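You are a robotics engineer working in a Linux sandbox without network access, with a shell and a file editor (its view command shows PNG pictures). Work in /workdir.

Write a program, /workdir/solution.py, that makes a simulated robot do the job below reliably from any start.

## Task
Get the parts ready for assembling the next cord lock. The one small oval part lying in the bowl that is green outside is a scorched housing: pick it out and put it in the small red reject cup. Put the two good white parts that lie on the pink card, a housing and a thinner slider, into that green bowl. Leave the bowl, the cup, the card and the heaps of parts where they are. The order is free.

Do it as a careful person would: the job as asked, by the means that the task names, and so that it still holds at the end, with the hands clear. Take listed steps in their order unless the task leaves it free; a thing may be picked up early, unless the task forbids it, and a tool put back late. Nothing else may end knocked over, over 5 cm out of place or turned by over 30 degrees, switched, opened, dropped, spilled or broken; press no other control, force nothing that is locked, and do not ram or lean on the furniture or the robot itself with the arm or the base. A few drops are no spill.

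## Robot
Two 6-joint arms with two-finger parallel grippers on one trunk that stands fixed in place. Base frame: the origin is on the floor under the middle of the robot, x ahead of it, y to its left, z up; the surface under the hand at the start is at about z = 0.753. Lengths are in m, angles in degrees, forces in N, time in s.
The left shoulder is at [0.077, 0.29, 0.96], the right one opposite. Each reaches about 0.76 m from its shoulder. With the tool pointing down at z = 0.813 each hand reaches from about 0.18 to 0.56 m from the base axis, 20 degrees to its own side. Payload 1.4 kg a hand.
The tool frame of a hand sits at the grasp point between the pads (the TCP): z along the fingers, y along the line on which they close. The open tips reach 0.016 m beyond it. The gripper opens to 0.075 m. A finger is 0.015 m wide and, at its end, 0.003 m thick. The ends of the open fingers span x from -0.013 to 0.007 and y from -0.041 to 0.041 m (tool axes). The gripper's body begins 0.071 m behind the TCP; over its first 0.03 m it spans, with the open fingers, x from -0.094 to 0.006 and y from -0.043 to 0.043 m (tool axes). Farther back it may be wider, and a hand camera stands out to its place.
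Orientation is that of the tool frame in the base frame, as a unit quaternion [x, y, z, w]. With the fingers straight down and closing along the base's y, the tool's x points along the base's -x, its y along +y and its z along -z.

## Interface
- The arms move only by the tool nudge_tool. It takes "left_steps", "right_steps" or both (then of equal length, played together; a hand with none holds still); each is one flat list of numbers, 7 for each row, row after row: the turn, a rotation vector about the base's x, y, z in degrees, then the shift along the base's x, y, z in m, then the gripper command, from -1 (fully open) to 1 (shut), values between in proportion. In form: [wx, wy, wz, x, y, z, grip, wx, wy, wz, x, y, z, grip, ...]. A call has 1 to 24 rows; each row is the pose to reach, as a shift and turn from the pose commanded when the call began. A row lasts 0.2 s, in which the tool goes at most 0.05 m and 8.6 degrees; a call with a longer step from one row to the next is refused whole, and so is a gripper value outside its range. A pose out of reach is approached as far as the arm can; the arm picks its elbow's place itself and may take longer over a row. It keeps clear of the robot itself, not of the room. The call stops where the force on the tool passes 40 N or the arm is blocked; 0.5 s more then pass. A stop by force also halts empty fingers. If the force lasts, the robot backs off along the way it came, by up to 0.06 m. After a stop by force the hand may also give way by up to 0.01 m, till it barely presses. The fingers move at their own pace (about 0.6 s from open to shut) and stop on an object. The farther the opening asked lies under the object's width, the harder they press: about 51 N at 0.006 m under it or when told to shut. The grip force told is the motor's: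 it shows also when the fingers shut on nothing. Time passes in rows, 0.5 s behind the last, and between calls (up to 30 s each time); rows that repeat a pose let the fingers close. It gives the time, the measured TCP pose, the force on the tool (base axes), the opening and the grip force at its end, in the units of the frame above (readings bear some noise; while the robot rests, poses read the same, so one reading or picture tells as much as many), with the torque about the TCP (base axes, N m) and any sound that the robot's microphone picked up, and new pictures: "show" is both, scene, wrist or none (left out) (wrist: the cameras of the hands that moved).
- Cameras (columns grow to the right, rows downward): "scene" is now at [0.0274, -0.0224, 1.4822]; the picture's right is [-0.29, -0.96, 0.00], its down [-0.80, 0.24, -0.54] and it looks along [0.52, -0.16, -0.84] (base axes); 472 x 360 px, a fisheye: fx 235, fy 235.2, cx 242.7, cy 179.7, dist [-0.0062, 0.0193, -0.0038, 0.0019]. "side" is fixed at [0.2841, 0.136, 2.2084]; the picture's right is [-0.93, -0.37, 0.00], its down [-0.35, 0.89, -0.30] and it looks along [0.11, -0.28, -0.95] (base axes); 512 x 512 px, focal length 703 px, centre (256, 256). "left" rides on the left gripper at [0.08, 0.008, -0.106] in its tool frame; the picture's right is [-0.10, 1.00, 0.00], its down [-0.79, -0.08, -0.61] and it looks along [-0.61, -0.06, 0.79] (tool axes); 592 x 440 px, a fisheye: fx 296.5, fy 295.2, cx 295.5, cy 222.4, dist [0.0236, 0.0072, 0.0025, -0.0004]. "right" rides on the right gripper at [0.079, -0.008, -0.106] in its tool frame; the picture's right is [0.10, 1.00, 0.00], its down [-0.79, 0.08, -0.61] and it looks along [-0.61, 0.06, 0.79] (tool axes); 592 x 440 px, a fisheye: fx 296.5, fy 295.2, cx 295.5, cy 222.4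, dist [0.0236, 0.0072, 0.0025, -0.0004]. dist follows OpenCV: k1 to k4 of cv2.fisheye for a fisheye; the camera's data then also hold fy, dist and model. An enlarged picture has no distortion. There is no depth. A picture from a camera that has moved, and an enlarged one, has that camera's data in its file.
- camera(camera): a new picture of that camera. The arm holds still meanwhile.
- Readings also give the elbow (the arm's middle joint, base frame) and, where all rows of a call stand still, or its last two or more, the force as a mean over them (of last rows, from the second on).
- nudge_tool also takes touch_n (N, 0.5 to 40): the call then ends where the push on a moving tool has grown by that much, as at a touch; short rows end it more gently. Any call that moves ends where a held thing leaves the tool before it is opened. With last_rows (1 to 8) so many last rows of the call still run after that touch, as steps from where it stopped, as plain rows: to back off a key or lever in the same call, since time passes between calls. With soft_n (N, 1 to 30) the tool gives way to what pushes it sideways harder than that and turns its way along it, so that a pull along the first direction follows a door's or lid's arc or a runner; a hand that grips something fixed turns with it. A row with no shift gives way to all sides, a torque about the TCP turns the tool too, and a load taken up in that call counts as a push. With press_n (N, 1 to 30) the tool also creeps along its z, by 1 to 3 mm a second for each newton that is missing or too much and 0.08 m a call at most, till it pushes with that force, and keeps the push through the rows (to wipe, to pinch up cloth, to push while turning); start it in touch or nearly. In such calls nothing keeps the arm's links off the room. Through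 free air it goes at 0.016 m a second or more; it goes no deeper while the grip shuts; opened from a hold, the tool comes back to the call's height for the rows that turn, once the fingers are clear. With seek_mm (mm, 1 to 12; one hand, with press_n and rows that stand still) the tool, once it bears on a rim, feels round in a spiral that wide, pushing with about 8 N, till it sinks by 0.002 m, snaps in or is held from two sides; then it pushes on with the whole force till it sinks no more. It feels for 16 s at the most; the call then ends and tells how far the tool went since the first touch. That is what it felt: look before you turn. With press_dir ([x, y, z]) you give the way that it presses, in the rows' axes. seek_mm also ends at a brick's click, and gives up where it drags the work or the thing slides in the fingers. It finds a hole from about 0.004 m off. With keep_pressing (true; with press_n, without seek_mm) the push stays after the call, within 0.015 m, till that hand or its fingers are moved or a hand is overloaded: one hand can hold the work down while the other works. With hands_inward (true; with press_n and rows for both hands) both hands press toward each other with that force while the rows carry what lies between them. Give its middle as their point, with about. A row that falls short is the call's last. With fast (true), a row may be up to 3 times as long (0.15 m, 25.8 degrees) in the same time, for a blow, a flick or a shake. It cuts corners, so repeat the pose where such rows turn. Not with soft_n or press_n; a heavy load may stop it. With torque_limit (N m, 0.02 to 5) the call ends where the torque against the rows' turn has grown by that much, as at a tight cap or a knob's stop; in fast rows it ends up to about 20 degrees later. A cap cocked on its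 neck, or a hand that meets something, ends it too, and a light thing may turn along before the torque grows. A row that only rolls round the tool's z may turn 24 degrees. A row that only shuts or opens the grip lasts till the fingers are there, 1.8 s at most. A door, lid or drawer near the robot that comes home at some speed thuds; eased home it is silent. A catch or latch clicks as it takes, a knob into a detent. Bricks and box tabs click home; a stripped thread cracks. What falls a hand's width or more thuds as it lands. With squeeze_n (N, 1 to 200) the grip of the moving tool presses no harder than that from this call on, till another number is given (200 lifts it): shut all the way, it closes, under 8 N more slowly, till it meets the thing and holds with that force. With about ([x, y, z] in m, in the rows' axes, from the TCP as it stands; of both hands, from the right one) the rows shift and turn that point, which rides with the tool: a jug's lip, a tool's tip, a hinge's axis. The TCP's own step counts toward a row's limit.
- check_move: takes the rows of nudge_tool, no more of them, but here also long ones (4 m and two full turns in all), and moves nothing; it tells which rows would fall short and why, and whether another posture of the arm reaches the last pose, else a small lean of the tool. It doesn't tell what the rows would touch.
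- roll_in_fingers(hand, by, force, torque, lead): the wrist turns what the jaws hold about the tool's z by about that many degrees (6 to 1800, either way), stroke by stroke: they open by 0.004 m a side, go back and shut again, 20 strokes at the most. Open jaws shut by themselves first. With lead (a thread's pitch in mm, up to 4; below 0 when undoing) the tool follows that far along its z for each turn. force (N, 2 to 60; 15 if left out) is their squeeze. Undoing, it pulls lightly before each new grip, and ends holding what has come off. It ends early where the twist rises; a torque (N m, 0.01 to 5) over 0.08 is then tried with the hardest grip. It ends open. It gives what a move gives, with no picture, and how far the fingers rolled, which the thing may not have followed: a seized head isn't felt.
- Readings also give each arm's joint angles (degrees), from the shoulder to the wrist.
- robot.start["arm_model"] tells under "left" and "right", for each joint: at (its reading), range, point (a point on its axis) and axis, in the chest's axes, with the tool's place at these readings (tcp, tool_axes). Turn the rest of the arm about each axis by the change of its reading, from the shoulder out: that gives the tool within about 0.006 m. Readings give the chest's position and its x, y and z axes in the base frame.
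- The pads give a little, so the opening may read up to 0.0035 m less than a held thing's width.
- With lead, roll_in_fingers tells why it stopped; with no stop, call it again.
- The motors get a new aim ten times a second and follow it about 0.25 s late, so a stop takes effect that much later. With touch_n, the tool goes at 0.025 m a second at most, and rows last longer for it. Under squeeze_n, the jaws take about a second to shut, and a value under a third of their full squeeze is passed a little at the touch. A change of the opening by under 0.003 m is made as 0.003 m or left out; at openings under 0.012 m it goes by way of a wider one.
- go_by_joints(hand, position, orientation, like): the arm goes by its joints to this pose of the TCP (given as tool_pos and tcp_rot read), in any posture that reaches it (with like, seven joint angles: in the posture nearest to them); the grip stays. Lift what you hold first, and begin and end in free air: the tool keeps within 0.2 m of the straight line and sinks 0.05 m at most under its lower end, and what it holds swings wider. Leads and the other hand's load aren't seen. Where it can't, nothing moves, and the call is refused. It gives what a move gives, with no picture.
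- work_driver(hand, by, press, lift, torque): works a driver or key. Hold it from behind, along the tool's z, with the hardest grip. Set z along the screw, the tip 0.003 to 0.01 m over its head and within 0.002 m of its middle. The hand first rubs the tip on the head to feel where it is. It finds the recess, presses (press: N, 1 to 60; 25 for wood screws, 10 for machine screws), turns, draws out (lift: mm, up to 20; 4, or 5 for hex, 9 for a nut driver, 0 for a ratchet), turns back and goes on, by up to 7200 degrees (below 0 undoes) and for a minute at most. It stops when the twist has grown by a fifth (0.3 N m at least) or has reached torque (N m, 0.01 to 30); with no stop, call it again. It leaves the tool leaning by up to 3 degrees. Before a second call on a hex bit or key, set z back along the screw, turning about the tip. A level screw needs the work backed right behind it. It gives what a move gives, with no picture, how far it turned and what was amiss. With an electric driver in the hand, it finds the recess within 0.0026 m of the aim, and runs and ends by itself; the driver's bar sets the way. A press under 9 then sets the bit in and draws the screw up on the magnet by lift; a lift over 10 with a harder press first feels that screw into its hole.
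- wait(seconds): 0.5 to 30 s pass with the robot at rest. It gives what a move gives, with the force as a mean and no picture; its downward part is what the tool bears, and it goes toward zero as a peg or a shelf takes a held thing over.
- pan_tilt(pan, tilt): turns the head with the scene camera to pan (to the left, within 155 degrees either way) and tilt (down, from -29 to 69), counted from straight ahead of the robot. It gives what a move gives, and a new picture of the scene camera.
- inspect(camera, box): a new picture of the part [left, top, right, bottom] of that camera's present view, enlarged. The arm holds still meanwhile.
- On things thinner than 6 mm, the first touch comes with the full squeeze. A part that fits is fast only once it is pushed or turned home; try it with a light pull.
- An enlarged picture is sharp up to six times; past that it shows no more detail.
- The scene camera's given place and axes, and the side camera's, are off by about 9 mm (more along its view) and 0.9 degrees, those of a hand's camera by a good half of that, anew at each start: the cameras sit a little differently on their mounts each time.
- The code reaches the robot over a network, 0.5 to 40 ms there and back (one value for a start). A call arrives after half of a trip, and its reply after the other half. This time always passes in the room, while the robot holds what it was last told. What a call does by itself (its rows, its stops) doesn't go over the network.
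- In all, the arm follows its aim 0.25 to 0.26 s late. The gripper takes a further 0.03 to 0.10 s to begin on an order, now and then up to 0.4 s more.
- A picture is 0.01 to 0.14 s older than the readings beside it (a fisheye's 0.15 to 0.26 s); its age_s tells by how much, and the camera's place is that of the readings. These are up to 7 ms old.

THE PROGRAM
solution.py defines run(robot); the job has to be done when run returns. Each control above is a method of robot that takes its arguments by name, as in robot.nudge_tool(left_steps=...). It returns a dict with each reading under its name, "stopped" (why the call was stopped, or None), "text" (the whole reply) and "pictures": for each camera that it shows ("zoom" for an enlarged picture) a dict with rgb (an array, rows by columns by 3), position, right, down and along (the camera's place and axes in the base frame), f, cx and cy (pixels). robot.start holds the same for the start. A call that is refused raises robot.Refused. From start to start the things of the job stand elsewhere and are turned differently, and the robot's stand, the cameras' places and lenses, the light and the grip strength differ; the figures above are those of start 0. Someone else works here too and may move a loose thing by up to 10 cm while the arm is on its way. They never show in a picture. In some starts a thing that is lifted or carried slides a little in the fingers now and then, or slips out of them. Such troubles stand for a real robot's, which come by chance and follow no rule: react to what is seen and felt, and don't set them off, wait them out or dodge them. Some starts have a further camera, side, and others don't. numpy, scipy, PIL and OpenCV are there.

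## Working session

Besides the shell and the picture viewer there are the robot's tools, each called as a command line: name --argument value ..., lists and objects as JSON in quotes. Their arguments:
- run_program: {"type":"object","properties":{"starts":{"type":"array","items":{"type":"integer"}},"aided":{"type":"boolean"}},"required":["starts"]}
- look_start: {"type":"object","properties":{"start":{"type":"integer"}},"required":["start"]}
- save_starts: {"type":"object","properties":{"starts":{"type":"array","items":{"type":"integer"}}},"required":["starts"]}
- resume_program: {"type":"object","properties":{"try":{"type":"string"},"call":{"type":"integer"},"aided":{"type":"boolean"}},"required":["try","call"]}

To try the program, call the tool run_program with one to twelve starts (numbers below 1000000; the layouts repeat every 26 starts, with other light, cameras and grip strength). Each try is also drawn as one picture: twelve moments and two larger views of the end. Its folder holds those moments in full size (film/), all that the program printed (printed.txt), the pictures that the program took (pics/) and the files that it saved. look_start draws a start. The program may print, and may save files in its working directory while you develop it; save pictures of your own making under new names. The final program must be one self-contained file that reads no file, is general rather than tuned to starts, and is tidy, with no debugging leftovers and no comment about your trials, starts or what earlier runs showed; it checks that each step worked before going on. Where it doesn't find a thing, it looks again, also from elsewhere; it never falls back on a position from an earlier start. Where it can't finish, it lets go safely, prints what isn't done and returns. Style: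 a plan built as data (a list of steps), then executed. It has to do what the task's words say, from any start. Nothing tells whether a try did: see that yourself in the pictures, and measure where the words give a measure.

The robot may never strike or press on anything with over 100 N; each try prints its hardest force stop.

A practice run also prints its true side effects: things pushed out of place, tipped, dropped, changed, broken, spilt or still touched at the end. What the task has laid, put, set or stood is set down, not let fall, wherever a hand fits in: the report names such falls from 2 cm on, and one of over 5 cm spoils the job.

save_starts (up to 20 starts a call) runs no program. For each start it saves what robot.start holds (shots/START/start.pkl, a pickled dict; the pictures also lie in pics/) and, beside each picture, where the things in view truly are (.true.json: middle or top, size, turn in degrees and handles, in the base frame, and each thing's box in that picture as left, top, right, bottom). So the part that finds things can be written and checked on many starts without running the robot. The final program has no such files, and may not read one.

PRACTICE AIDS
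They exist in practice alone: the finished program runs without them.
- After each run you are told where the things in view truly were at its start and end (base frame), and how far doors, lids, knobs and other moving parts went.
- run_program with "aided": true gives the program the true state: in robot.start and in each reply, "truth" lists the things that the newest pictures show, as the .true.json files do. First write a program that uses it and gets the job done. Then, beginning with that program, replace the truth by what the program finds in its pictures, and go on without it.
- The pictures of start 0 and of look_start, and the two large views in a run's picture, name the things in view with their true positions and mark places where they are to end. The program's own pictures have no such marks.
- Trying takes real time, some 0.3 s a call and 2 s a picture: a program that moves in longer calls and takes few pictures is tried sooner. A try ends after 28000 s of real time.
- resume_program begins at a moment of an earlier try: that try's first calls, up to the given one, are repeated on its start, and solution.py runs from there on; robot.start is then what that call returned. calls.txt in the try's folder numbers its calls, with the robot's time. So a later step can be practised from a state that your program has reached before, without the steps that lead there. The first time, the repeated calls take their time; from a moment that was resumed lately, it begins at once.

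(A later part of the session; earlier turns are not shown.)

```bash
cd /workdir && cat src/b_vision.py
```

```text
# ---------------------------------------------------------------- pictures

class View:
    """A picture with its camera's place and lens."""

    def __init__(self, picture):
        self.rgb = cv2.GaussianBlur(np.asarray(picture["rgb"], np.float32)[..., :3], (0, 0), 0.6)
        self.position = np.array(picture["position"], float)
        axes = np.array([picture["right"], picture["down"], picture["along"]], float)
        self.axes = Rotation.from_matrix(axes.T).as_matrix()
        self.focal = np.array([picture["f"], picture.get("fy", picture["f"])], float)
        self.centre = np.array([picture["cx"], picture["cy"]], float)
        self.dist = np.array(picture["dist"]) if picture.get("model") == "fisheye" else None
        self.pivot = self.position
        self.clear = (cv2.blur(self.rgb.max(axis=2), (5, 5)) > 8).astype(np.uint8)
        self.clear = cv2.erode(self.clear, np.ones((5, 5), np.uint8), borderValue=0)
        self.cloth = np.zeros(3)

    def project(self, points):
        local = (np.asarray(points) - self.position) @ self.axes
        flat, depth = local[..., :2], local[..., 2:]
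        if self.dist is None:
            return flat / np.maximum(depth, 1e-3) * self.focal + self.centre
        angle = np.arctan2(np.linalg.norm(flat, axis=-1, keepdims=True), depth)
        bent = angle * (1 + np.polyval([*self.dist[::-1], 0], np.minimum(angle, 1.6) ** 2))
        return unit(flat) * bent * self.focal + self.centre

    def corrected(self, error):
        """The view after a tilt (about x and y, round its pivot) and a rise."""
        view, tilt = copy.copy(self), turn([error[0], error[1], 0.0])
        view.pivot = self.pivot + error[2] * UP
        view.position = view.pivot + tilt @ (self.position - self.pivot)
        view.axes = tilt @ self.axes
        return view

    def hide(self, points, margin):
        """Mark what the convex body of these points covers."""
        hull = cv2.convexHull(np.clip(self.project(points), -3000, 3000).astype(np.int32))
        cv2.fillPoly(self.clear, [hull], 0)
        cv2.polylines(self.clear, [hull], True, 0, 2 * margin)

    def sees(self, pixels):
        return map_coordinates(self.clear, [pixels[..., 1], pixels[..., 0]], order=0) > 0

    def tones(self, rgb):
        """Redness, blueness and brightness as logarithms, counted from the table cloth's."""
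        red, green, blue = np.moveaxis(np.log(rgb + 4.0), -1, 0)
        return np.stack([red - green, blue - green, green], axis=-1) - self.cloth

    def tones_at(self, pixels):
        where = [pixels[..., 1], pixels[..., 0]]
        return self.tones(np.stack([map_coordinates(self.rgb[..., i], where, order=1, mode="nearest")
                                    for i in range(3)], axis=-1))

    def balance(self, around):
        """Take the cloth's colour from the purple, darker part of the table round a point."""
        self.cloth = np.zeros(3)
        top = TopView(self, around, 0.2, TABLE, 0.005)
        tones = top.tones[top.valid]
        if len(tones) > 50:
            tones = tones[tones[:, 2] <= np.percentile(tones[:, 2], 70)]
            self.cloth = np.median(tones[tones[:, 1] >= np.percentile(tones[:, 1], 40)], axis=0)
        return self


class TopView:
    """A square of one level as seen from above; columns go along x, rows along y."""

    def __init__(self, view, middle, half, level, step):
        offsets = np.arange(-half, half + step / 2, step)
        self.step = step
        self.grid = np.stack(np.meshgrid(offsets, offsets), axis=-1) + np.asarray(middle)[:2]
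        pixels = np.clip(view.project(at_level(self.grid, level)), -9999, 9999).astype(np.float32)
        self.valid = view.sees(pixels)
        rgb = view.rgb
        if self.valid.any():
            stride = np.median(np.minimum(*(np.linalg.norm(np.gradient(pixels, axis=i), axis=-1)
                                            for i in (0, 1)))[self.valid])
            if stride > 1.5:
                rgb = cv2.GaussianBlur(rgb, (0, 0), 0.35 * float(stride))
        rgb = cv2.remap(rgb, pixels, None, cv2.INTER_LINEAR, borderMode=cv2.BORDER_REPLICATE)
        self.tones = view.tones(rgb).astype(np.float32)

    def slopes(self, image, blur):
        """Gradient of an image of this square, per millimetre."""
        smooth = cv2.GaussianBlur(image, (0, 0), max(blur / self.step, 0.5))
        along_y, along_x = np.gradient(smooth, self.step * 1000)
        return np.stack([along_x, along_y], axis=-1) * self.valid[..., None]

    def gather(self, field, offsets, weights):
        """For every cell, the weighted sum of the field's channels at offsets from it."""
        reach = int(np.abs(offsets).max() / self.step) + 2
        cells = offsets / self.step + reach
        corner = np.floor(cells).astype(int)
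        kernel = np.zeros((2 * reach + 1, 2 * reach + 1, field.shape[2]), np.float32)
        for shift in ((0, 0), (0, 1), (1, 0), (1, 1)):
            share = np.prod(1 - np.abs(cells - corner - shift), axis=1, keepdims=True)
            np.add.at(kernel, (corner[:, 1] + shift[1], corner[:, 0] + shift[0]), share * weights)
        return sum(cv2.filter2D(np.ascontiguousarray(field[..., i], np.float32), -1,
                                np.ascontiguousarray(kernel[..., i]), borderType=cv2.BORDER_CONSTANT)
                   for i in range(field.shape[2]))

    def peaks(self, score, least, apart, most):
        """Cells (row, column) of the highest separate peaks."""
        score, found = score.copy(), []
        while len(found) < most and score.max() > least:
            found.append(np.unravel_index(score.argmax(), score.shape))
            score[np.linalg.norm(self.grid - self.grid[found[-1]], axis=-1) < apart] = -1
        return found


def whiteness(tones):
    """Brightness of the dimmer of red and green: low for the cloth and for both outsides."""
    return tones[..., 2] + np.minimum(tones[..., 0] + 0.1, 0)


def pinkness(tones):
    red, blue, bright = np.moveaxis(tones, -1, 0)
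    return (red > 0.15) & (red < 0.62) & (np.abs(blue) < 0.22) & (bright > 0.3)


# ---------------------------------------------------------------- finding the bowl, cup and card

def vessel_guesses(view, vessel, around, reach):
    """Places where a bright ring of the vessel's size shows at the height of its rim."""
    top = TopView(view, around, reach + vessel.radius, TABLE + vessel.height, 0.002)
    slopes = top.slopes(whiteness(top.tones), 0.002)
    field = slopes / (np.linalg.norm(slopes, axis=-1, keepdims=True) + 0.03)
    ring = heading(np.linspace(0, 2 * np.pi, 120, endpoint=False))
    score = np.max([top.gather(field, ring * vessel.radius * scale, -ring / len(ring))
                    for scale in (0.86, 0.93, 1.0, 1.07, 1.14)], axis=0)
    return [np.append(top.grid[cell], 0.0) for cell in top.peaks(score, 0.2, vessel.radius / 2, 5)]


def card_guesses(view, around, reach):
    """Places of the card that fit the largest pink patches."""
    top = TopView(view, around, reach + CARD.length / 2, TABLE + CARD.height, 0.0015)
    pink = (pinkness(top.tones) & top.valid).astype(np.uint8)
    pink = cv2.morphologyEx(pink, cv2.MORPH_OPEN, np.ones((3, 3), np.uint8))
    count, labels = cv2.connectedComponents(cv2.dilate(pink, np.ones((15, 15), np.uint8)))
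    patches = sorted((top.grid[(labels == i) & (pink > 0)] for i in range(1, count)), key=len)
    guesses = []
    for patch in patches[:-3:-1]:
        if len(patch) * top.step ** 2 < 0.15 * CARD.length * CARD.width:
            continue
        middle, size, angle = cv2.minAreaRect((patch * 1000).astype(np.float32))
        size, yaw = np.array(size) / 1000, angle * DEG
        options = [(yaw, size), (yaw + np.pi / 2, size[::-1])]
        for yaw, size in sorted(options, key=lambda option: -option[1][0]):
            slack = (np.array([CARD.length, CARD.width]) - size) / 2
            if slack.min() < -0.016:
                continue
            shifts = [(-s, s) if s > 0.008 else (0.0,) for s in slack]
            guesses += [np.append(np.array(middle) / 1000 + spin((a, b), yaw), yaw)
                        for a in shifts[0] for b in shifts[1]]
    return guesses


def trace_edges(view, thing, place, span):
    """Seek the thing's edge up to span (m) to both sides of its outline.

    Gives which points are in view, which have an edge, its pixels and the inward direction."""
    points, inward = outline(thing, place)
    pixels = view.project(points)
    along = unit(view.project(points + 0.001 * np.cross(UP, inward)) - pixels)
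    across = along[:, ::-1] * [1, -1]
    scale = np.sum((view.project(points + 0.001 * inward) - pixels) * across, axis=1)
    across *= np.sign(scale)[:, None]
    width = np.clip(np.abs(scale) * span * 1000, 2.5, 30)
    steps = np.arange(-np.ceil(width.max()) - 2, np.ceil(width.max()) + 2.25, 0.5)
    probes = pixels[:, None] + steps[:, None] * across[:, None]
    tones = view.tones_at(probes)
    value = np.exp(tones[..., 0] + tones[..., 2] if thing is CARD else whiteness(tones))
    rise = (value[:, 4:] - value[:, :-4]) * (np.abs(steps[2:-2]) <= width[:, None])
    rise *= view.sees(probes)[:, 2:-2]
    if thing is CARD:
        rise *= np.roll(pinkness(tones), -4, axis=1)[:, 2:-2]
    rows, best = np.arange(len(rise)), np.clip(rise.argmax(axis=1), 1, rise.shape[1] - 2)
    before, peak, after = (rise[rows, best + i] for i in (-1, 0, 1))
    offset = steps[2:-2][best] + np.clip((after - before) / (4 * (2 * peak - before - after) + 1e-6), -0.5, 0.5)
    seen = view.sees(pixels)
    return seen, seen & (peak > 0.22), pixels + offset[:, None] * across, across


def fit_landmarks(view, places, doubt, spans, error=(0.0, 0.0, 0.0)):
    """Fit the things' places, and the view's tilt and height, to the edges in the picture.

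    doubt tells how far tilt and height may be off.  Gives the view's error, the places and,
    for each thing, the shares of its outline that lie on an edge and that are in view."""
    things = list(places)
    start = np.concatenate([error] + [places[thing] for thing in things])
    scale = np.concatenate([doubt] + [(0.1, 0.1, 1.0)] * len(things))
    anchor = np.concatenate([np.zeros(3), start[3:]])

    def misses(values):
        moved = view.corrected(values[:3])
        return [np.sum((moved.project(outline(thing, place)[0][found]) - pixels[found]) * across[found], axis=1)
                for thing, place, (_, found, pixels, across) in zip(things, values[3:].reshape(-1, 3), edges)]

    def residuals(values):
        soft = max(0.5, span * 300)
        robust = [np.sign(m) * np.sqrt(np.log1p((m / soft) ** 2)) * soft / 1.2 for m in misses(values)]
        return np.concatenate(robust + [(values - anchor) / scale])

    values = start
    for span in spans:
        moved = view.corrected(values[:3])
        edges = [trace_edges(moved, thing, place, span)
                 for thing, place in zip(things, values[3:].reshape(-1, 3))]
        values = least_squares(residuals, values, x_scale=scale, max_nfev=8, ftol=1e-3).x
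    shares = {thing: (np.sum(np.abs(miss) < 1.2) / len(seen), seen.mean())
              for thing, miss, (seen, *_) in zip(things, misses(values), edges)}
    return values[:3], dict(zip(things, values[3:].reshape(-1, 3))), shares


def outside_colour(view, vessel, place):
    """How strongly the vessel's own colour shows on and just under its rim."""
    points, inward = outline(vessel, place)
    probes = np.stack([view.project(points - inward * out - UP * down)
                       for out, down in ((0.0005, 0), (0.0012, 0.002), (0.001, 0.005), (0, 0.009))], axis=1)
    strength = (view.tones_at(probes)[..., :2] @ np.array(vessel.hue)) * view.sees(probes)
    return np.percentile(strength.max(axis=1), 85)


def find_landmark(view, thing, around, reach, doubt, last=None):
    """The thing's place and the view's error that goes with it, or None."""

    def attempt(guess, spans):
        error, places, shares = fit_landmarks(view, {thing: guess}, doubt, spans)
        on_edge, in_view = shares[thing]
        if on_edge < 0.33 or on_edge < 0.55 * in_view or np.abs(error / doubt).max() > 4:
            return None
        if thing is not CARD and outside_colour(view.corrected(error), thing, places[thing]) < 0.45:
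            return None
        return places[thing], error, on_edge / in_view

    best = None if last is None else attempt(last, (0.008, 0.004, 0.002))
    if best and best[2] > 0.7:
        return best[:2]
    guesses = card_guesses(view, around, reach) if thing is CARD else vessel_guesses(view, thing, around, reach)
    for guess in guesses:
        found = attempt(guess, (0.012, 0.007, 0.004, 0.002))
        if found and (best is None or found[2] > best[2]):
            best = found
        if best and best[2] > 0.7:
            break
    return best and best[:2]


def find_landmarks(view, known, around, doubt):
    """The view's error and the places of those landmarks that it shows."""
    found = {}
    for thing in LANDMARKS:
        last = known.get(thing)
        middle, reach = (around, 0.32) if last is None else (last[:2], 0.14)
        result = find_landmark(view, thing, middle, reach, doubt, last)
        if result:
            found[thing] = result
    if not found:
        return np.zeros(3), {}
    error = np.mean([error for _, error in found.values()], axis=0)
    moved, places = view.corrected(error), {}
    for thing, (place, own_error) in found.items():
        own, middle = view.corrected(own_error), at_level(place[:2], TABLE + thing.height)
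        ray = moved.axes @ own.axes.T @ (middle - own.position)
        places[thing] = np.append((moved.position + ray * (middle[2] - moved.position[2]) / ray[2])[:2], place[2])
    error, places, _ = fit_landmarks(view, places, doubt, (0.005, 0.003, 0.002), error)
    return error, places
```

```bash
cd /workdir && cat dev/kin.py dev/lib0.py dev/mk.sh dev/t_land.py dev/mont.py; nproc; free -g
```

```text
import numpy as np, pickle
from scipy.spatial.transform import Rotation as Rot
def unit(v):
    v=np.asarray(v,float); return v/np.linalg.norm(v)
def rot(v):
    v=np.asarray(v,float); a=np.linalg.norm(v)
    if a<1e-12: return np.eye(3)
    k=v/a; K=np.array([[0,-k[2],k[1]],[k[2],0,-k[0]],[-k[1],k[0],0]])
    return np.eye(3)+np.sin(a)*K+(1-np.cos(a))*K@K
def rv(R): return Rot.from_matrix(R).as_rotvec()
J=[0,1,3,4,5,6]
class Arm:
    def __init__(s,start,side):
        m=start['arm_model'][side]
        A=np.array(start['chest axes']).T; c=np.array(start['chest position'])
        s.at=np.radians(m['at'])[J]; s.lim=np.radians(m['range'])[J]
        s.pt=np.array(m['point'])[J]@A.T+c
        s.ax=np.array([unit(a) for a in np.array(m['axis'])[J]@A.T])
        s.tcp=A@m['tcp']+c; s.R=Rot.from_matrix(A@np.array(m['tool_axes']).T).as_matrix()
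    def fk(s,q,full=False):
        R=np.eye(3); t=np.zeros(3); P=[];X=[]
        for i in range(6):
            P.append(R@s.pt[i]+t); X.append(R@s.ax[i])
            Ri=rot(s.ax[i]*(q[i]-s.at[i]))
            t=t+R@(s.pt[i]-Ri@s.pt[i]); R=R@Ri
        if full: return R@s.tcp+t,R@s.R,np.array(P),np.array(X)
        return R@s.tcp+t,R@s.R
    def ik(s,p,R,q=None,n=60):
        q=s.at.copy() if q is None else q.copy()
        for _ in range(n):
            pp,RR,P,X=s.fk(q,True)
            e=np.r_[p-pp,0.2*rv(R@RR.T)]
            if np.linalg.norm(e)<1e-4: return q
            Jm=np.r_[np.cross(X,pp-P).T,0.2*X.T]
            d=Jm.T@np.linalg.solve(Jm@Jm.T+1e-5*np.eye(6),e)
            d*=min(1,0.4/np.abs(d).max())
            q=np.clip(q+d,s.lim[:,0],s.lim[:,1])
        return None
DOWN=np.diag([-1.,1,-1])
def grip_rot(yaw,lean,roll=0):
    return rot([0,0,np.radians(yaw)])@rot([0,-np.radians(lean),0])@rot([np.radians(roll),0,0])@DOWN
if __name__=='__main__':
    st=pickle.load(open('shots/0/start.pkl','rb'))
    np.set_printoptions(precision=1,suppress=True,linewidth=150)
    for side,p in [('right',(0.53,-0.06,0.767)),('right',(0.53,-0.01,0.767)),('right',(0.58,-0.06,0.767)),('left',(0.63,0.04,0.767)),('left',(0.631,0.0,0.767)),('right',(0.43,0.05,0.774)),('right',(0.43,0.1,0.774)),('right',(0.48,0.05,0.774))]:
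        a=Arm(st,side); print(side,p)
        for yaw in range(-120,121,15):
            for lean in sorted(range(-50,60,5),key=abs):
                q=a.ik(np.array(p),grip_rot(yaw,lean))
                if q is not None:
                    print('  yaw',yaw,'lean',lean,np.degrees(q)); break
LOG=[]
class Rob:
    def __init__(s,robot):
        s.r=robot; s.last=robot.start; s.cmd={}; s.grip={}
        for h in('left','right'):
            s.cmd[h]=s.pose(h); s.grip[h]=-1.0
        LOG.append(('start',{},robot.start,None))
    def pose(s,h):
        return np.array(s.last[h+'_tool_pos']),Rot.from_quat(s.last[h+'_tcp_rot']).as_matrix()
    def call(s,name,tag='',**k):
        r=getattr(s.r,name)(**k)
        if 'left_tool_pos' in r: s.last={**s.last,**r}
        LOG.append((name+':'+tag,k,r,dict(s.cmd)))
        return r
    def move(s,h,p=None,R=None,op=None,step=0.03,hold=1,tag='',**k):
        p0,R0=s.cmd[h]
        p=p0 if p is None else np.array(p,float); R=R0 if R is None else R
        if op is not None: s.grip[h]=1-2*op/0.075
        w=np.degrees(rv(R@R0.T)); d=p-p0
        n=int(max(1,np.ceil(np.linalg.norm(d)/step),np.ceil(np.linalg.norm(w)/8)))
        n=min(n,24-hold)
        rows=[]
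        for i in list(range(1,n+1))+[n]*hold: rows+=list(w*i/n)+list(d*i/n)+[s.grip[h]]
        s.cmd[h]=(p,R)
        r=s.call('nudge_tool',tag,**{h+'_steps':[float(x) for x in rows]},**k)
        pm,Rm=s.pose(h)
        print(tag,'t',r['time_s'],'cmd',np.round(p,4),'err mm',np.round((pm-p)*1000,1),'deg',np.round(np.degrees(rv(Rm@R.T)),1),'F',r[h+'_contact_force'],'op',r[h+'_opening'],r[h+'_gripper_force'],r['stopped'])
        return r
def save():
    pickle.dump(LOG,open('log.pkl','wb'))
def find(truth,name,near=None):
    c=[t for t in truth if t['name']==name]
    if near is not None: c.sort(key=lambda t:np.linalg.norm(np.array(t['centre'][:2])-near[:2]))
    return c[0]
#!/bin/bash
cd /workdir; (sed '/^if __name__/,$d' dev/kin.py; cat dev/lib0.py "$@") > solution.py
import sys,pickle,time; sys.path.insert(0,'dev')
exec(open('src/a_head.py').read()+open('src/b_vision.py').read())
import pose as PO
np.set_printoptions(precision=1,suppress=True,linewidth=200)
def handview(r,h,margin=10):
    v=View(r['pictures'][h]); p=np.array(r[h+'_tool_pos']); R=Rotation.from_quat(r[h+'_tcp_rot']).as_matrix(); v.pivot=p
    for s in(-1,1):
        for zz in (FINGER[:2,0],FINGER[1:,0]): v.hide(finger_points(r[h+'_opening'],s,zz)@R.T+p,margin)
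    v.hide(BODY@R.T+p,margin)
    return v
if __name__=='__main__':
  for s in sys.argv[1:]:
    d='runs/005_start'+s; L=pickle.load(open(d+'/log.pkl','rb')); T=L[0][2]['truth']
    f=lambda n:np.array([t for t in T if t['name']==n][0]['centre'])
    tr={BOWL:f('weighing bowl')[:2],CUP:f('reject cup')[:2],CARD:f('weighing bowl')[:2]+[0.099,-0.1505]}
    for i,h,r,x,O,n in pickle.load(open(d+'/poses.pkl','rb')):
        t=time.time(); v=handview(r,h); v.balance(v.pivot)
        doubt=np.array([3*DEG,3*DEG,0.01])
        known={k:np.append(tr[k]+np.random.normal(0,0.02,2),1.0) for k in tr}
        e,P=find_landmarks(v,known,v.pivot,doubt); t=time.time()-t
        Q=turn(x[3:]); ref=turn_vector(turn([0,0,-x[5]])@Q)
        txt=''
        for k in P:
            loc=(at_level(tr[k],0)-at_level(v.pivot[:2],0)-at_level(x[:2],0))[:2]; ex=spin(loc,-x[5])+v.pivot[:2]
            e1=find_landmark(v,k,P[k][:2],0.1,doubt,P[k])
            txt+=f' {k.name[-4:]} {(P[k][:2]-ex)*1000}'+(f'{np.r_[(e1[1]-e)[:2]/DEG,(e1[1]-e)[2]*1000]}' if e1 else '-')
        print(i,h[0],n,'%.1fs'%t,np.r_[(e[:2]-ref[:2])/DEG,(e[2]-x[2])*1000],txt)
import sys,cv2,numpy as np
def mont(files,out,cols,scale=1.0,labels=None):
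    ims=[cv2.imread(f) if isinstance(f,str) else f for f in files]
    ims=[cv2.resize(i,None,fx=scale,fy=scale,interpolation=cv2.INTER_AREA if scale<1 else cv2.INTER_CUBIC) for i in ims]
    h=max(i.shape[0] for i in ims); w=max(i.shape[1] for i in ims)
    rows=(len(ims)+cols-1)//cols
    M=np.zeros((rows*h,cols*w,3),np.uint8)
    for k,i in enumerate(ims):
        r,c=divmod(k,cols); M[r*h:r*h+i.shape[0],c*w:c*w+i.shape[1]]=i
        if labels: cv2.putText(M,str(labels[k]),(c*w+3,r*h+16),0,0.55,(0,255,255),1,cv2.LINE_AA)
    cv2.imwrite(out,M)
if __name__=='__main__':
    out,cols,scale=sys.argv[1],int(sys.argv[2]),float(sys.argv[3])
    mont(sys.argv[4:],out,cols,scale,[ '/'.join(f.split('/')[-3::2]) for f in sys.argv[4:]])
2
               total        used        free      shared  buff/cache   available
Mem:               3           0           3           0           0           3
Swap:              0           0           0
```

```bash
cd /workdir && for s in 0 5 9 10 13; do echo S$s; ls runs/005_start$s/poses.pkl && python dev/t_land.py $s; done 2>&1 | cut -c1-220
```

```text
S0
runs/005_start0/poses.pkl
0 l 120 0.4s [ 0.5  0.2 -0.5]  bowl [-1.9  2.1][-0.  -0.2 -0.7]  cup [-1.3  5.1][0.  0.4 0.6] card [-3.8  6.2][-0.5  0.3 -3.7]
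0 r 153 0.3s [-0.6  0.5  1.2]  bowl [-3.4 -4.5][-0.7  0.8  3.1]  cup [-1.5 -1.8][-1.1 -0.2  0.9] card [-4.3 -2. ][-0.3 -0.1 -1.1]
5 r 93 0.4s [-1.6  0.3  1.6]  bowl [-0.6 -2.4][-4.1 -3.   5.8] card [ 0.2 -3.5][ 0.8 -0.4 -0.7]
6 r 75 0.4s [-0.2  0.1  0.9]  bowl [0.3 0.6][-0.5 -1.1  0.4] card [0.3 0. ][0.3 0.1 0. ]
7 r 79 0.4s [-0.6 -0.1  0.5]  card [ 0.5 -1.3][ 0.1 -0.   0. ]
8 r 74 0.4s [ 0.  -0.1  0.6]  card [0.4 0.5][ 0.  0. -0.]
9 r 98 0.3s [-0.5  0.2  0.2]  bowl [-0.2 -1.7][-0.6  0.1  0.9]  cup [-1.5  0.3][ 0.  -0.9  5.1] card [-0.5 -0.9][ 0.2 -0.3 -0.2]
10 r 82 0.4s [-0.1  0.2  1. ]  bowl [0.3 1.3][-1.2 -1.2  2.1] card [0.2 0.3][ 0.2 -0.1 -0.1]
11 r 74 0.5s [0.2 0.2 0.8]  card [0.3 0.8][-0. -0. -0.]
13 r 127 0.3s [-0.1 -0.1 -0.3]  bowl [ 0.1 -0.5][-0.3 -0.3  0.1] card [ 0.2 -0.1][-0.3 -0.1 -1.2]
14 r 60 0.3s [-0.3 -0.1 -0.3]  bowl [ 0.2 -0.9][ 0. -0.  0.]
15 r 122 0.4s [ 0.   0.  -0.4]  bowl [-0.2 -0.3][-0.4 -0.5 -0.2] card [-0.8  0.6][-0.3 -0.1 -1.6]
16 r 95 0.3s [-0.1 -0.1 -0.3]  bowl [-0.2 -0.3][-0.2 -0.4 -0.2] card [ 0.1 -0.2][-0.  -0.6 -3.1]
18 r 94 0.6s [-0.9  0.1  2. ]   cup [ 0.7 -0.7][ 0. -0. -0.]
19 r 128 0.6s [-0.4  0.4  1.5]  bowl [-1.1 -1.1][ 0.  -0.   0.1]  cup [ 0.4 -0.5][-0.6 -0.1  0. ] card [-1.8 -0.9][-0.6 -0.4 -3.4]
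20 r 101 0.3s [0.  0.4 1.4]   cup [-0.4  0.8][-0.2 -0.3  0.1] card [-1.5  0.1][ 0.1 -0.  -0.2]
23 l 40 0.3s [-0.1  0.   0.4]  card [ 0.1 -0.4][-0. -0. -0.]
24 l 40 0.4s [-0.1  0.1  0.6]  card [ 0.1 -0.3][-0.  0.  0.]
25 l 54 0.3s [-0.  -0.   0.3]  card [ 0.2 -0.1][-0. -0. -0.]
27 l 123 0.4s [ 0.   0.  -0.5]  bowl [-0.3  0. ][0.3 0.1 0.1]  cup [0.1 0.9][ 0.4 -0.5  3.3] card [-0.6  1.5][-0.4  0.1 -2.4]
28 l 98 0.5s [ 0.7 -0.4 -0.1]  bowl [0.8 1.1][-0.4  0.4 -0.1]  cup [3.7 6.9][ 0.4  0.2 -2.4]
29 l 133 0.4s [-0.1  0.3 -0.4]  bowl [-0.9 -0.3][ 0.7 -0.4 -0.3]  cup [-0.6 -0.7][ 0.2 -0.2  1.9] card [-1.4  0.5][-0.1 -0.3 -1.5]
30 l 112 0.7s [ 0.   0.1 -0.3]  bowl [-0.3  0.1][0.4 0.  0.2]  cup [-0.3  0.3][ 0.2 -0.5  2.4]
32 l 123 0.3s [-0.4  0.4  1.5]   cup [-0.2 -1.4][-0.3 -0.4 -0.3] card [-1.5 -1. ][ 0.2 -0.1 -0.6]
33 l 122 0.3s [-0.1  0.4  1.2]  bowl [-0.5 -0.4][ 0.1 -0.1 -0.6]  cup [ 0.2 -0.4][-0.5  0.2  0.2] card [-1.5 -0.7][ 0.3 -0.1 -1.4]
34 l 76 0.7s [0.3 0.3 1.3]   cup [-0.7 -0.3][-0.2 -0.9 -0. ] card [-1.1  1. ][ 0.5 -0.1 -1. ]
S5
runs/005_start5/poses.pkl
0 l 146 0.5s [ 0.1 -0.1 -1.7]  bowl [-0.5  0.4][-0.4 -0.3 -0.9]  cup [-0.4  3. ][0.1 0.9 1.7] card [-1.   1.5][-0.8  0.2 -1.4]
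0 r 145 0.4s [-0.6  0.3  1.8]  bowl [-2.2 -3.7][-0.4  0.   2.7]  cup [-0.6 -1.9][ 1.5 -1.1 -2.2] card [-1.6 -2.5][ 0.5 -0.7 -6.2]
5 r 91 0.6s [-3.6  1.2  2.6]  bowl [-1.2 -6. ][ 2.4 -1.6  1.6] card [-1.7 -8.2][ 3.  -1.3 -1.5]
6 r 70 0.5s [-0.1  0.2  1.1]  bowl [0.2 1.1][-0.7 -0.3  3. ] card [0.2 0.3][ 0.9  0.1 -0.3]
7 r 85 0.3s [-0.4 -0.2  1.1]  bowl [ 0.3 -0.6][ 0.1 -0.8 -1.1] card [ 1.1 -0.7][-0. -0.  0.]
8 r 63 0.3s [ 3.2 -0.2 -0.3]  bowl [-1.5  8.4][-0.   0.3 -1.2] card [0.4 9.8][ 1.2 -0.4 -0.5]
9 r 97 0.4s [-0.3  0.4 -0.3]  bowl [-1.  -0.9][ 0.1 -0.5  2.1]  cup [-1.9  0.1][ 0.4 -0.5  2.4] card [-0.8 -0.6][-0.1  0.2 -0.1]
10 r 69 0.5s [0.5 0.1 0.9]  bowl [-0.1  2. ][-1.2 -1.   2.8] card [0.1 1.1][ 0.2 -0.1 -0.1]
11 r 73 0.4s [0.1 0.1 0.8]  bowl [0.4 1.6][-0.5 -1.4 -1.6] card [0.3 0.6][ 0.2 -0.1 -0.1]
13 r 96 0.3s [-0.3 -0.2 -0.2]  bowl [ 0.1 -0.7][-0.2 -0.2  0.1] card [ 1.1 -0.8][ 0.2 -0.4 -1.6]
14 r 57 0.1s [ 0.1  0.1 -0.4]  bowl [-0.1 -0.3][-0. -0.  0.]
15 r 124 0.4s [-0.1 -0.1 -0.2]  bowl [-0.  -0.3][-0.2 -0.2  0. ] card [0.2 0. ][-0.1  0.  -0.4]
16 r 89 0.3s [-0.2 -0.   0. ]  bowl [-0.1 -0.4][-0.1 -0.1  0. ] card [ 0.6 -0.5][ 0.2 -0.7 -2.7]
18 r 87 0.4s [ 0.7 -1.1  0.2]   cup [1.9 1.3][-0.  0. -0.]
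19 r 120 0.4s [-0.2  0.3  1.6]  bowl [-0.1 -0.1][-0.1 -0.1  0.1]  cup [ 0.3 -0.3][0.3 0.1 0. ] card [-0.7 -0.7][ 0.5 -0.7 -7.4]
20 r 105 0.3s [-0.2  0.3  2. ]   cup [-0.2  0.8][ 0.2 -0.7 -0.3] card [0.2 0.5][-0.4 -0.7 -4.4]
23 l 72 0.3s [-0.2 -0.3  0.2]   cup [ 0.3 -0.1][ 0.4  1.6 -6.7] card [ 0.8 -0.6][ 0.2 -0.   0.2]
24 l 57 0.4s [-0.1 -0.3  0.1]  card [ 0.7 -0.1][-0. -0. -0.]
25 l 59 0.4s [-0.2 -0.3  0.6]  card [ 1.  -0.4][-0. -0. -0.]
26 l 91 0.3s [-0.1 -0.2  0.4]   cup [ 0.1 -0.2][ 1.   0.7 -1.1] card [ 0.4 -0.5][-0.  -0.4 -0.2]
27 l 106 0.4s [ 0.6 -0.2  1.8]   cup [0.4 2.1][0.8 0.3 0.4] card [0.2 0.5][-0.2  0.2 -0.2]
28 l 53 0.4s [-0.2 -0.2  0.2]  card [ 0.2 -0.2][-0. -0. -0.]
29 l 54 0.3s [-0.3 -0.4 -0.3]  card [ 0.2 -0.2][-0. -0. -0.]
31 l 130 0.2s [-0.1 -0.1 -0.4]  bowl [ 0.  -0.1][ 0.4 -0.2  0.1]  cup [0.1 0.4][-0.  -0.1  0.4]
32 l 92 0.2s [ 0.6 -0.   0.1]  bowl [-0.  1.][ 0. -0.  0.]
33 l 132 0.3s [-0.  -0.1 -0.4]  bowl [ 0.  -0.1][ 0.2 -0.4 -0.2]  cup [-0.2  0.5][-0.5  0.  -0.9] card [0.1 0.4][-0.3  0.  -1.3]
34 l 116 0.2s [-0.   0.1 -0.1]  bowl [-0.3 -0. ][ 0.4 -0.1  0.3]  cup [-0.1 -0.2][-0.1 -0.2  0. ]
36 l 104 0.3s [-0.2  0.1  0.9]   cup [ 0.1 -0.8][-0.3  0.  -0.2] card [ 0.2 -0.3][ 0.2 -0.  -0.4]
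37 l 113 0.3s [-0.2  0.3  1.6]  bowl [0.4 0.6][0.5 0.4 2.4]  cup [ 0.7 -0.9][-0.3  0.4  0.2] card [-0.3 -1. ][ 0.2 -0.1 -1.2]
38 l 47 0.1s [0.2 0.  1.2]   cup [-0.2 -0.5][ 0. -0. -0.]
S9
runs/005_start9/poses.pkl
0 l 146 0.5s [ 0.5 -0.2 -0.9]  bowl [-0.   1.9][-0.7  0.3  0.1]  cup [0.6 6.9][ 1.  -0.2  6.4] card [-1.3  4.7][-1.4  1.1  1.9]
0 r 153 0.4s [-0.1  0.2 -0.3]  bowl [-1.2 -1.3][-0.3 -0.   2.1]  cup [-0.4 -0.1][-1.  -2.  -0.8] card [-1.7 -0.9][-0.4  0.2  1.1]
5 r 83 0.4s [-2.3  0.7  1.5]  bowl [-0.7 -3.3][-1.1 -1.   5.4] card [-0.6 -5.2][ 1.6 -0.7 -0.5]
6 r 68 0.4s [-0.3  0.4  1.1]  bowl [0.1 1.2][-0.7 -0.1  3.2] card [-0.2 -0.1][ 0.9  0.2 -0.1]
7 r 79 0.3s [-0.3 -0.1  1.1]  bowl [ 0.2 -0.3][-0.5  0.3  2.9] card [ 0.8 -0.6][-0.2 -0.  -0.1]
8 r 78 0.3s [-3.   0.8  0.2]  bowl [ 0.6 -6.1][ 1.8 -1.1  4.1] card [-1.5 -7.6][ 3.3 -1.4  0.1]
9 r 78 0.3s [-0.1 -0.1  0.5]  bowl [ 0.1 -0.2][-0.1 -0.3  2.7] card [0.2 0.8][0.1 0.1 0. ]
10 r 77 0.4s [0.4 0.3 0.9]  bowl [-0.1  2. ][-2.6 -1.1  4. ] card [-0.  1.][ 0.  -0.  -0.1]
11 r 76 0.3s [0.1 0.2 0.9]  bowl [0.5 2. ][-0.1 -0.2 -0.1] card [0.2 0.6][ 0.1 -0.1 -0. ]
13 r 92 0.2s [-0.2 -0.2 -0.4]  bowl [ 0.1 -0.6][-0.1 -0.2  0. ] card [ 0.8 -0.5][-0.2 -0.1 -1.1]
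14 r 54 0.1s [ 0.1  0.1 -0.4]  bowl [-0.1 -0.3][ 0.  0. -0.]
15 r 123 0.3s [-0.  -0.1 -0.2]  bowl [-0.1 -0.2][-0.3 -0.3  0.1] card [-0.1  0.3][-0.5  1.1  3.9]
16 r 85 0.3s [-0.1 -0.1 -0.2]  bowl [-0.  -0.3][-0.1 -0.1 -0. ] card [ 0.5 -0.3][ 0.1 -0.1 -0.5]
18 r 77 0.6s [ 0.3 -0.6  1. ]   cup [1.2 0.7][ 0. -0. -0.]
19 r 126 0.5s [-0.2  0.2  1.3]  bowl [-0.5 -0.7][-0.1  0.1  0.4]  cup [ 0.4 -0.4][-0.7 -0.4 -0.5] card [24.3 25. ][ 0.4 -0.8  4.6]
20 r 102 0.4s [-0.8  0.2  2. ]   cup [-0.  -0.2][-1.1  0.1  0.7] card [-1.1 -1. ][ 0.3 -0.  -1.2]
23 l 51 0.4s [-0.1  0.   0.6]  card [ 0.1 -0.3][-0. -0. -0.]
24 l 44 0.3s [-0.1  0.   0.5]  card [ 0.2 -0.3][ 0. -0.  0.]
25 l 68 0.5s [-0.2 -0.2  0.7]  card [ 0.8 -0.5][-0.  0. -0.]
26 l 89 0.7s [-0.  -0.2  0.4]   cup [1.1 1.4][ 0.7 -0.5  5.2] card [ 0.4 -0.2][-0.2 -0.1 -0.3]
27 l 96 0.5s [ 0.6 -0.1  1.2]   cup [1.8 3.3][1.8 0.1 3.8] card [0.1 0.9][-0.2  0.3 -0.2]
28 l 54 0.3s [-0.   0.1  0.6]  card [ 0.1 -0.2][-0. -0. -0.]
29 l 63 0.3s [-0.2 -0.1  0. ]  card [ 0.1 -0.2][-0. -0. -0.]
31 l 128 0.2s [ 0.2 -0.3 -0.4]  bowl [0.5 0.3][0.4 0.1 0.1]  cup [0.5 3.3][ 0.4 -0.2  4.4]
32 l 112 0.3s [0.8 0.1 0.4]  bowl [-0.1  1. ][-0.  0. -0.]
33 l 114 0.3s [ 0.1 -0.1 -0.4]  bowl [0.1 0.1][-0.4 -0.6 -0.2] card [-0.3  1.2][-0.1  0.2 -0.2]
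34 l 100 0.2s [ 0.2 -1.1 -0.4]  bowl [1.4 0.1][0.3 0.2 0.1]  cup [0.9 7.1][ 0.8  2.6 -0.3]
36 l 81 0.3s [-0.4  0.2  0.8]   cup [-0.1 -1. ][ 0.1 -1.  -0.4] card [-1.3 -0.2][0.  0.5 3.4]
37 l 99 0.4s [-0.2  0.4  1.2]   cup [ 0.4 -0.6][-0.3 -0.6 -0.6] card [-2.1 -0.9][ 0.2  0.1 -0.3]
38 l 48 0.2s [0.3 0.1 1.2]   cup [-0.5 -0.3][-0.  0. -0.]
S10
runs/005_start10/poses.pkl
0 l 140 0.6s [0.8 0.4 1.6]  bowl [-1.4  2.5][-1.  1.  4.]  cup [-1.8  4.7][-0.9  1.4  4. ]
0 r 145 0.3s [-0.3  0.3 -0.2]  bowl [-2.6 -3.4][-0.7  0.1  6.5]  cup [-1.1 -0.7][-1.1 -1.1 -0.4] card [-3.2 -1. ][0.4 0.1 0.3]
5 r 77 0.6s [-0.3 -0.1  1. ]  bowl [-0.  -0.2][-1.4 -0.9  3.7] card [ 0.7 -0.3][ 0.1 -0.  -0.2]
6 r 68 0.6s [0.1 0.2 0.7]  bowl [0.5 1.6][-0.3 -1.1 -0.7] card [-0.1  0.7][ 0.3 -0.  -0.1]
7 r 77 0.4s [-0.4 -0.   0.9]  card [ 0.6 -0.7][-0.  0.  0.]
8 r 75 0.6s [-1.3  0.1  0.6]  bowl [ 0.6 -3.1][-0.4 -0.6  4.1] card [-0.1 -3.1][ 1.3 -0.5 -0.3]
9 r 89 0.3s [-0.6  0.4 -0.2]  bowl [ 0.1 -2.5][-0.6  0.4 -1.4]  cup [-2.2  0.6][ 0.5 -0.8  4.1] card [-1.  -1.5][ 0.7 -0.3  0. ]
10 r 80 0.5s [-0.   0.1  0.8]  bowl [0.3 1.2][-0.3 -1.2 -0.8] card [0.3 0.5][ 0.2 -0.1 -0.1]
11 r 71 0.4s [0.1 0.1 0.6]  card [0.3 0.7][-0.  0.  0.]
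13 r 95 0.3s [-0.1 -0.1 -0.3]  bowl [ 0.1 -0.5][-0.1 -0.2 -0.1] card [ 0.4 -0.3][0.2 0.4 2.1]
14 r 30 0.3s [9.4 1.9 9.1]  bowl [-2.  11.1][-0. -0.  0.]
15 r 123 0.4s [ 0.  -0.  -0.3]  bowl [-0.1 -0.2][-0.2 -0.4 -0. ] card [-0.4  0.7][-0.2  0.1 -0.6]
16 r 76 0.4s [-0.2 -0.  -0.2]  bowl [-0.2 -0.3][-0.2 -0.2 -0.1] card [ 0.4 -0.3][ 0.3 -0.   1.2]
18 r 87 0.6s [-1.7  0.6  3. ]   cup [ 0.1 -1.6][-0.6 -1.7 -0.7] card [-0.5 -2.7][ 1.6 -0.3 -2.7]
19 r 118 0.4s [-0.6  0.3  2.4]  bowl [-0.9 -1.3][0.  0.2 0.4]  cup [ 1.1 -0.9][-0.3 -1.8 -1.6]
20 r 98 0.4s [-0.   0.5  2.1]   cup [-0.4  0.9][-1.1  0.1  0.9] card [-0.8  0.5][ 0.1 -1.   0.4]
23 l 49 0.4s [-0.   0.2  0.6]  card [-0.1 -0.1][0.1 1.8 2.8]
24 l 62 0.4s [ 0.  -0.1  0.8]  card [ 0.7 -0.1][0.6 4.6 9.2]
25 l 66 0.3s [-0.1 -0.1  0.2]   cup [0.2 0.3][ 0.8 -0.8  8.9] card [ 0.2 -0.2][-0.2  1.2  0.6]
26 l 55 0.4s [-0.   0.1  0.4]  card [ 0.2 -0.2][ 0. -0. -0.]
27 l 64 0.3s [0.1 0.  0.3]  card [ 0.2 -0.1][-0. -0. -0.]
29 l 129 0.2s [ 0.1  0.2 -0.2]  bowl [-0.4  0.1][0.1 0.2 0.1]  cup [-0.4  0.7][ 0.8 -0.9  6. ]
30 l 121 0.4s [ 0.5 -0.1  0.1]  bowl [0.1 0.6][0.2 0.  0.2]  cup [1.3 3.4][ 1.5 -0.4  8.6] card [-0.1  3.8][-5.3  1.  15. ]
31 l 138 0.3s [-0.   0.1 -0.2]  bowl [-0.3 -0.2][-0.3 -0.9 -0.4]  cup [-0.5 -0.2][-1.3  1.   3.3] card [-0.7  0.8][-3.   4.6 13.9]
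32 l 109 0.2s [ 0.1  0.  -0.2]  bowl [-0.2  0.1][ 0.5 -0.5  0.1]  cup [-0.3  0.8][ 0.6 -0.1  5. ]
34 l 123 0.4s [0.  0.5 2. ]  bowl [0.6 0.1][-0.4  1.5 11.4]  cup [ 0.  -0.9][ 0.1 -1.5 -0.4] card [-0.7 -0. ][-0.2  0.1  0.1]
35 l 138 0.6s [-0.2  0.4  1.3]  bowl [-0.3 -0.2][-0.   0.   0.3]  cup [ 0.5 -0.5][-0.4 -0.8 -0.4] card [-1.4 -0.5][-0.1  0.6  2. ]
36 l 93 0.4s [0.  0.2 0.9]   cup [-0.2 -0.5][ 0.5 -1.1  0.9] card [-0.2  0.4][-0.1 -0.  -0.1]
S13
runs/005_start13/poses.pkl
0 l 144 0.4s [ 0.5  0.  -0.3]  bowl [-0.7  1.7][0.  0.4 1. ]  cup [0.1 3.9][1.  0.7 4.6] card [-1.8  4.8][-0.1  0.8  5.5]
0 r 161 0.4s [-0.5  0.4  2.1]  bowl [-1.6 -2.2][-0.6  0.2  4. ]  cup [-0.9 -1.2][ 0.1 -1.1 -0.7] card [-1.4 -1.8][0.4 1.3 8.6]
5 r 58 0.5s [2.4 1.8 1.3]  bowl [-1.5  8.7][-0.7 -1.7  6. ] card [-3.2  5.9][ 1.3 -0.3 -0.4]
6 r 69 0.6s [0.3 0.3 0.9]  bowl [0.1 2.2][-1.3 -1.2  3. ] card [-0.2  1.2][ 0.2  0.1 -0. ]
7 r 78 0.5s [-0.3 -0.2  1.2]  bowl [ 0.2 -0.2][-1.   0.   5.8] card [ 0.9 -0.5][-0.  0.  0.]
8 r 94 0.5s [-0.5  0.1  1.1]  bowl [-0.6 -0.4][-0.6 -0.5  3.9]  cup [-1.7  0.5]- card [-0.2 -0.5][ 0.7 -0.2 -0.2]
9 r 124 0.4s [-0.1 -0.   0.4]  bowl [-0.3 -0.4][ 0.1 -2.   9.7]  cup [-0.3  0.4][ 0.1 -1.2  6.4] card [-0.   0.2][ 0.1  0.2 -0.1]
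10 r 72 0.6s [0.7 0.  0.8]  bowl [-0.3  1.9][-1.7 -1.5  2.7] card [0.1 1.3][-0.1  0.1  0. ]
11 r 75 0.5s [0.3 0.  0.7]  card [0.3 0.8][-0.  0.  0.]
13 r 95 0.5s [-0.2 -0.1 -0.2]  bowl [ 0.1 -0.5][-0.1 -0.1  0. ] card [ 0.7 -0.5][0.2 1.3 6.2]
14 r 55 0.2s [ 0.1  0.1 -0.3]  bowl [ 0.  -0.3][ 0.  0. -0.]
15 r 126 0.4s [-0.  -0.1 -0.1]  bowl [-0.  -0.2][-0.3 -0.3  0.2] card [0.  0.2][-0.   0.1  0.1]
16 r 86 0.6s [-0.2 -0.1 -0.1]  bowl [-0.  -0.3][-0.1 -0.1 -0. ] card [ 0.6 -0.4][0.2 1.4 6.7]
18 r 101 0.5s [-0.2  0.3  1.4]   cup [0.  0.3][-0.1 -0.6 -0.2] card [-0.3  0. ][0.2 1.3 9.2]
19 r 133 0.4s [-0.1  0.1  0.8]  bowl [-0.1 -0.2][-0.3  0.   1.8]  cup [0.2 0. ][ 0.4  0.1 -0.1]
20 r 117 0.4s [-0.2  0.2  1.3]   cup [-0.3  0.4][ 0.7 -0.4 -0.3] card [-0.2  0. ][-0.1 -0.  -0.1]
23 l 50 0.4s [0.2 0.2 1. ]  card [-0.1  0.2][0. 0. 0.]
24 l 40 0.3s [0.  0.1 0.5]  card [ 0.1 -0.1][ 0. -0.  0.]
25 l 56 0.4s [ 0.  -0.2  0.7]  card [0.8 0.1][0. 0. 0.]
26 l 73 0.4s [-0.2 -0.  -0.1]   cup [-0. -0.][ 0.2 -0.6  3.4] card [-0.1  0.2][ 0.  -0.1 -0. ]
27 l 88 0.4s [ 0.7 -0.3  0.8]   cup [1.5 2.1][ 0.1 -0.1  0.3] card [0.5 1.9][-0.1  0.2  0. ]
28 l 54 0.4s [0.  0.2 0.6]  card [ 0.1 -0.1][0. 0. 0.]
29 l 57 0.4s [-0.2 -0.2  0.1]  card [ 0.2 -0.2][ 0. -0.  0.]
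31 l 127 0.5s [ 0.3  0.3 -0.2]  bowl [-0.6  0.4][ 0.2 -0.1  0. ]  cup [-0.1  1.4][ 0.4 -0.3  2.8] card [-1.5  2.8][-4.   4.2 10. ]
32 l 105 0.5s [ 0.6 -0.2 -0. ]  bowl [0.3 0.8][-0.   0.2  0. ]  cup [1.9 5.3][1.4 0.4 5.3] card [0.5 4. ][0.2 1.2 2.8]
33 l 135 0.4s [-0.   0.4 -0.2]  bowl [-0.7 -0.1][-0.1 -0.8 -0.3]  cup [-0.7 -0.5][1.8 2.8 9.4] card [-1.5  1.1][-0.  -0.1 -0.5]
34 l 106 0.5s [ 0.2  0.5 -0.1]  bowl [-0.7  0.1][ 0.4 -0.6  0.1]  cup [-0.4 -0.1][ 0.3 -0.5  2.4] card [-1.9  2.4][1.1 0.7 4.6]
36 l 123 0.3s [0.  0.5 1.8]  bowl [ 0.1 -0. ][-0.1  1.3  9.2]  cup [-0.2 -0.7][-0.8  0.5 -0.1] card [-1.4  0.1][-0.2 -0.  -0.5]
37 l 127 0.6s [-0.1  0.5  1.2]  bowl [-0.4 -0.2][-0.1 -0.1  0.2]  cup [ 0.2 -0.2][-0.1  0.7  0.6] card [-1.8 -0.1][0.1 0.2 0.6]
38 l 93 0.4s [-0.4  0.3  0.8]   cup [-0.4 -0.8][-0.6 -0.3 -0.3] card [-0.8 -0.4][0.4 0.  0.2]
```

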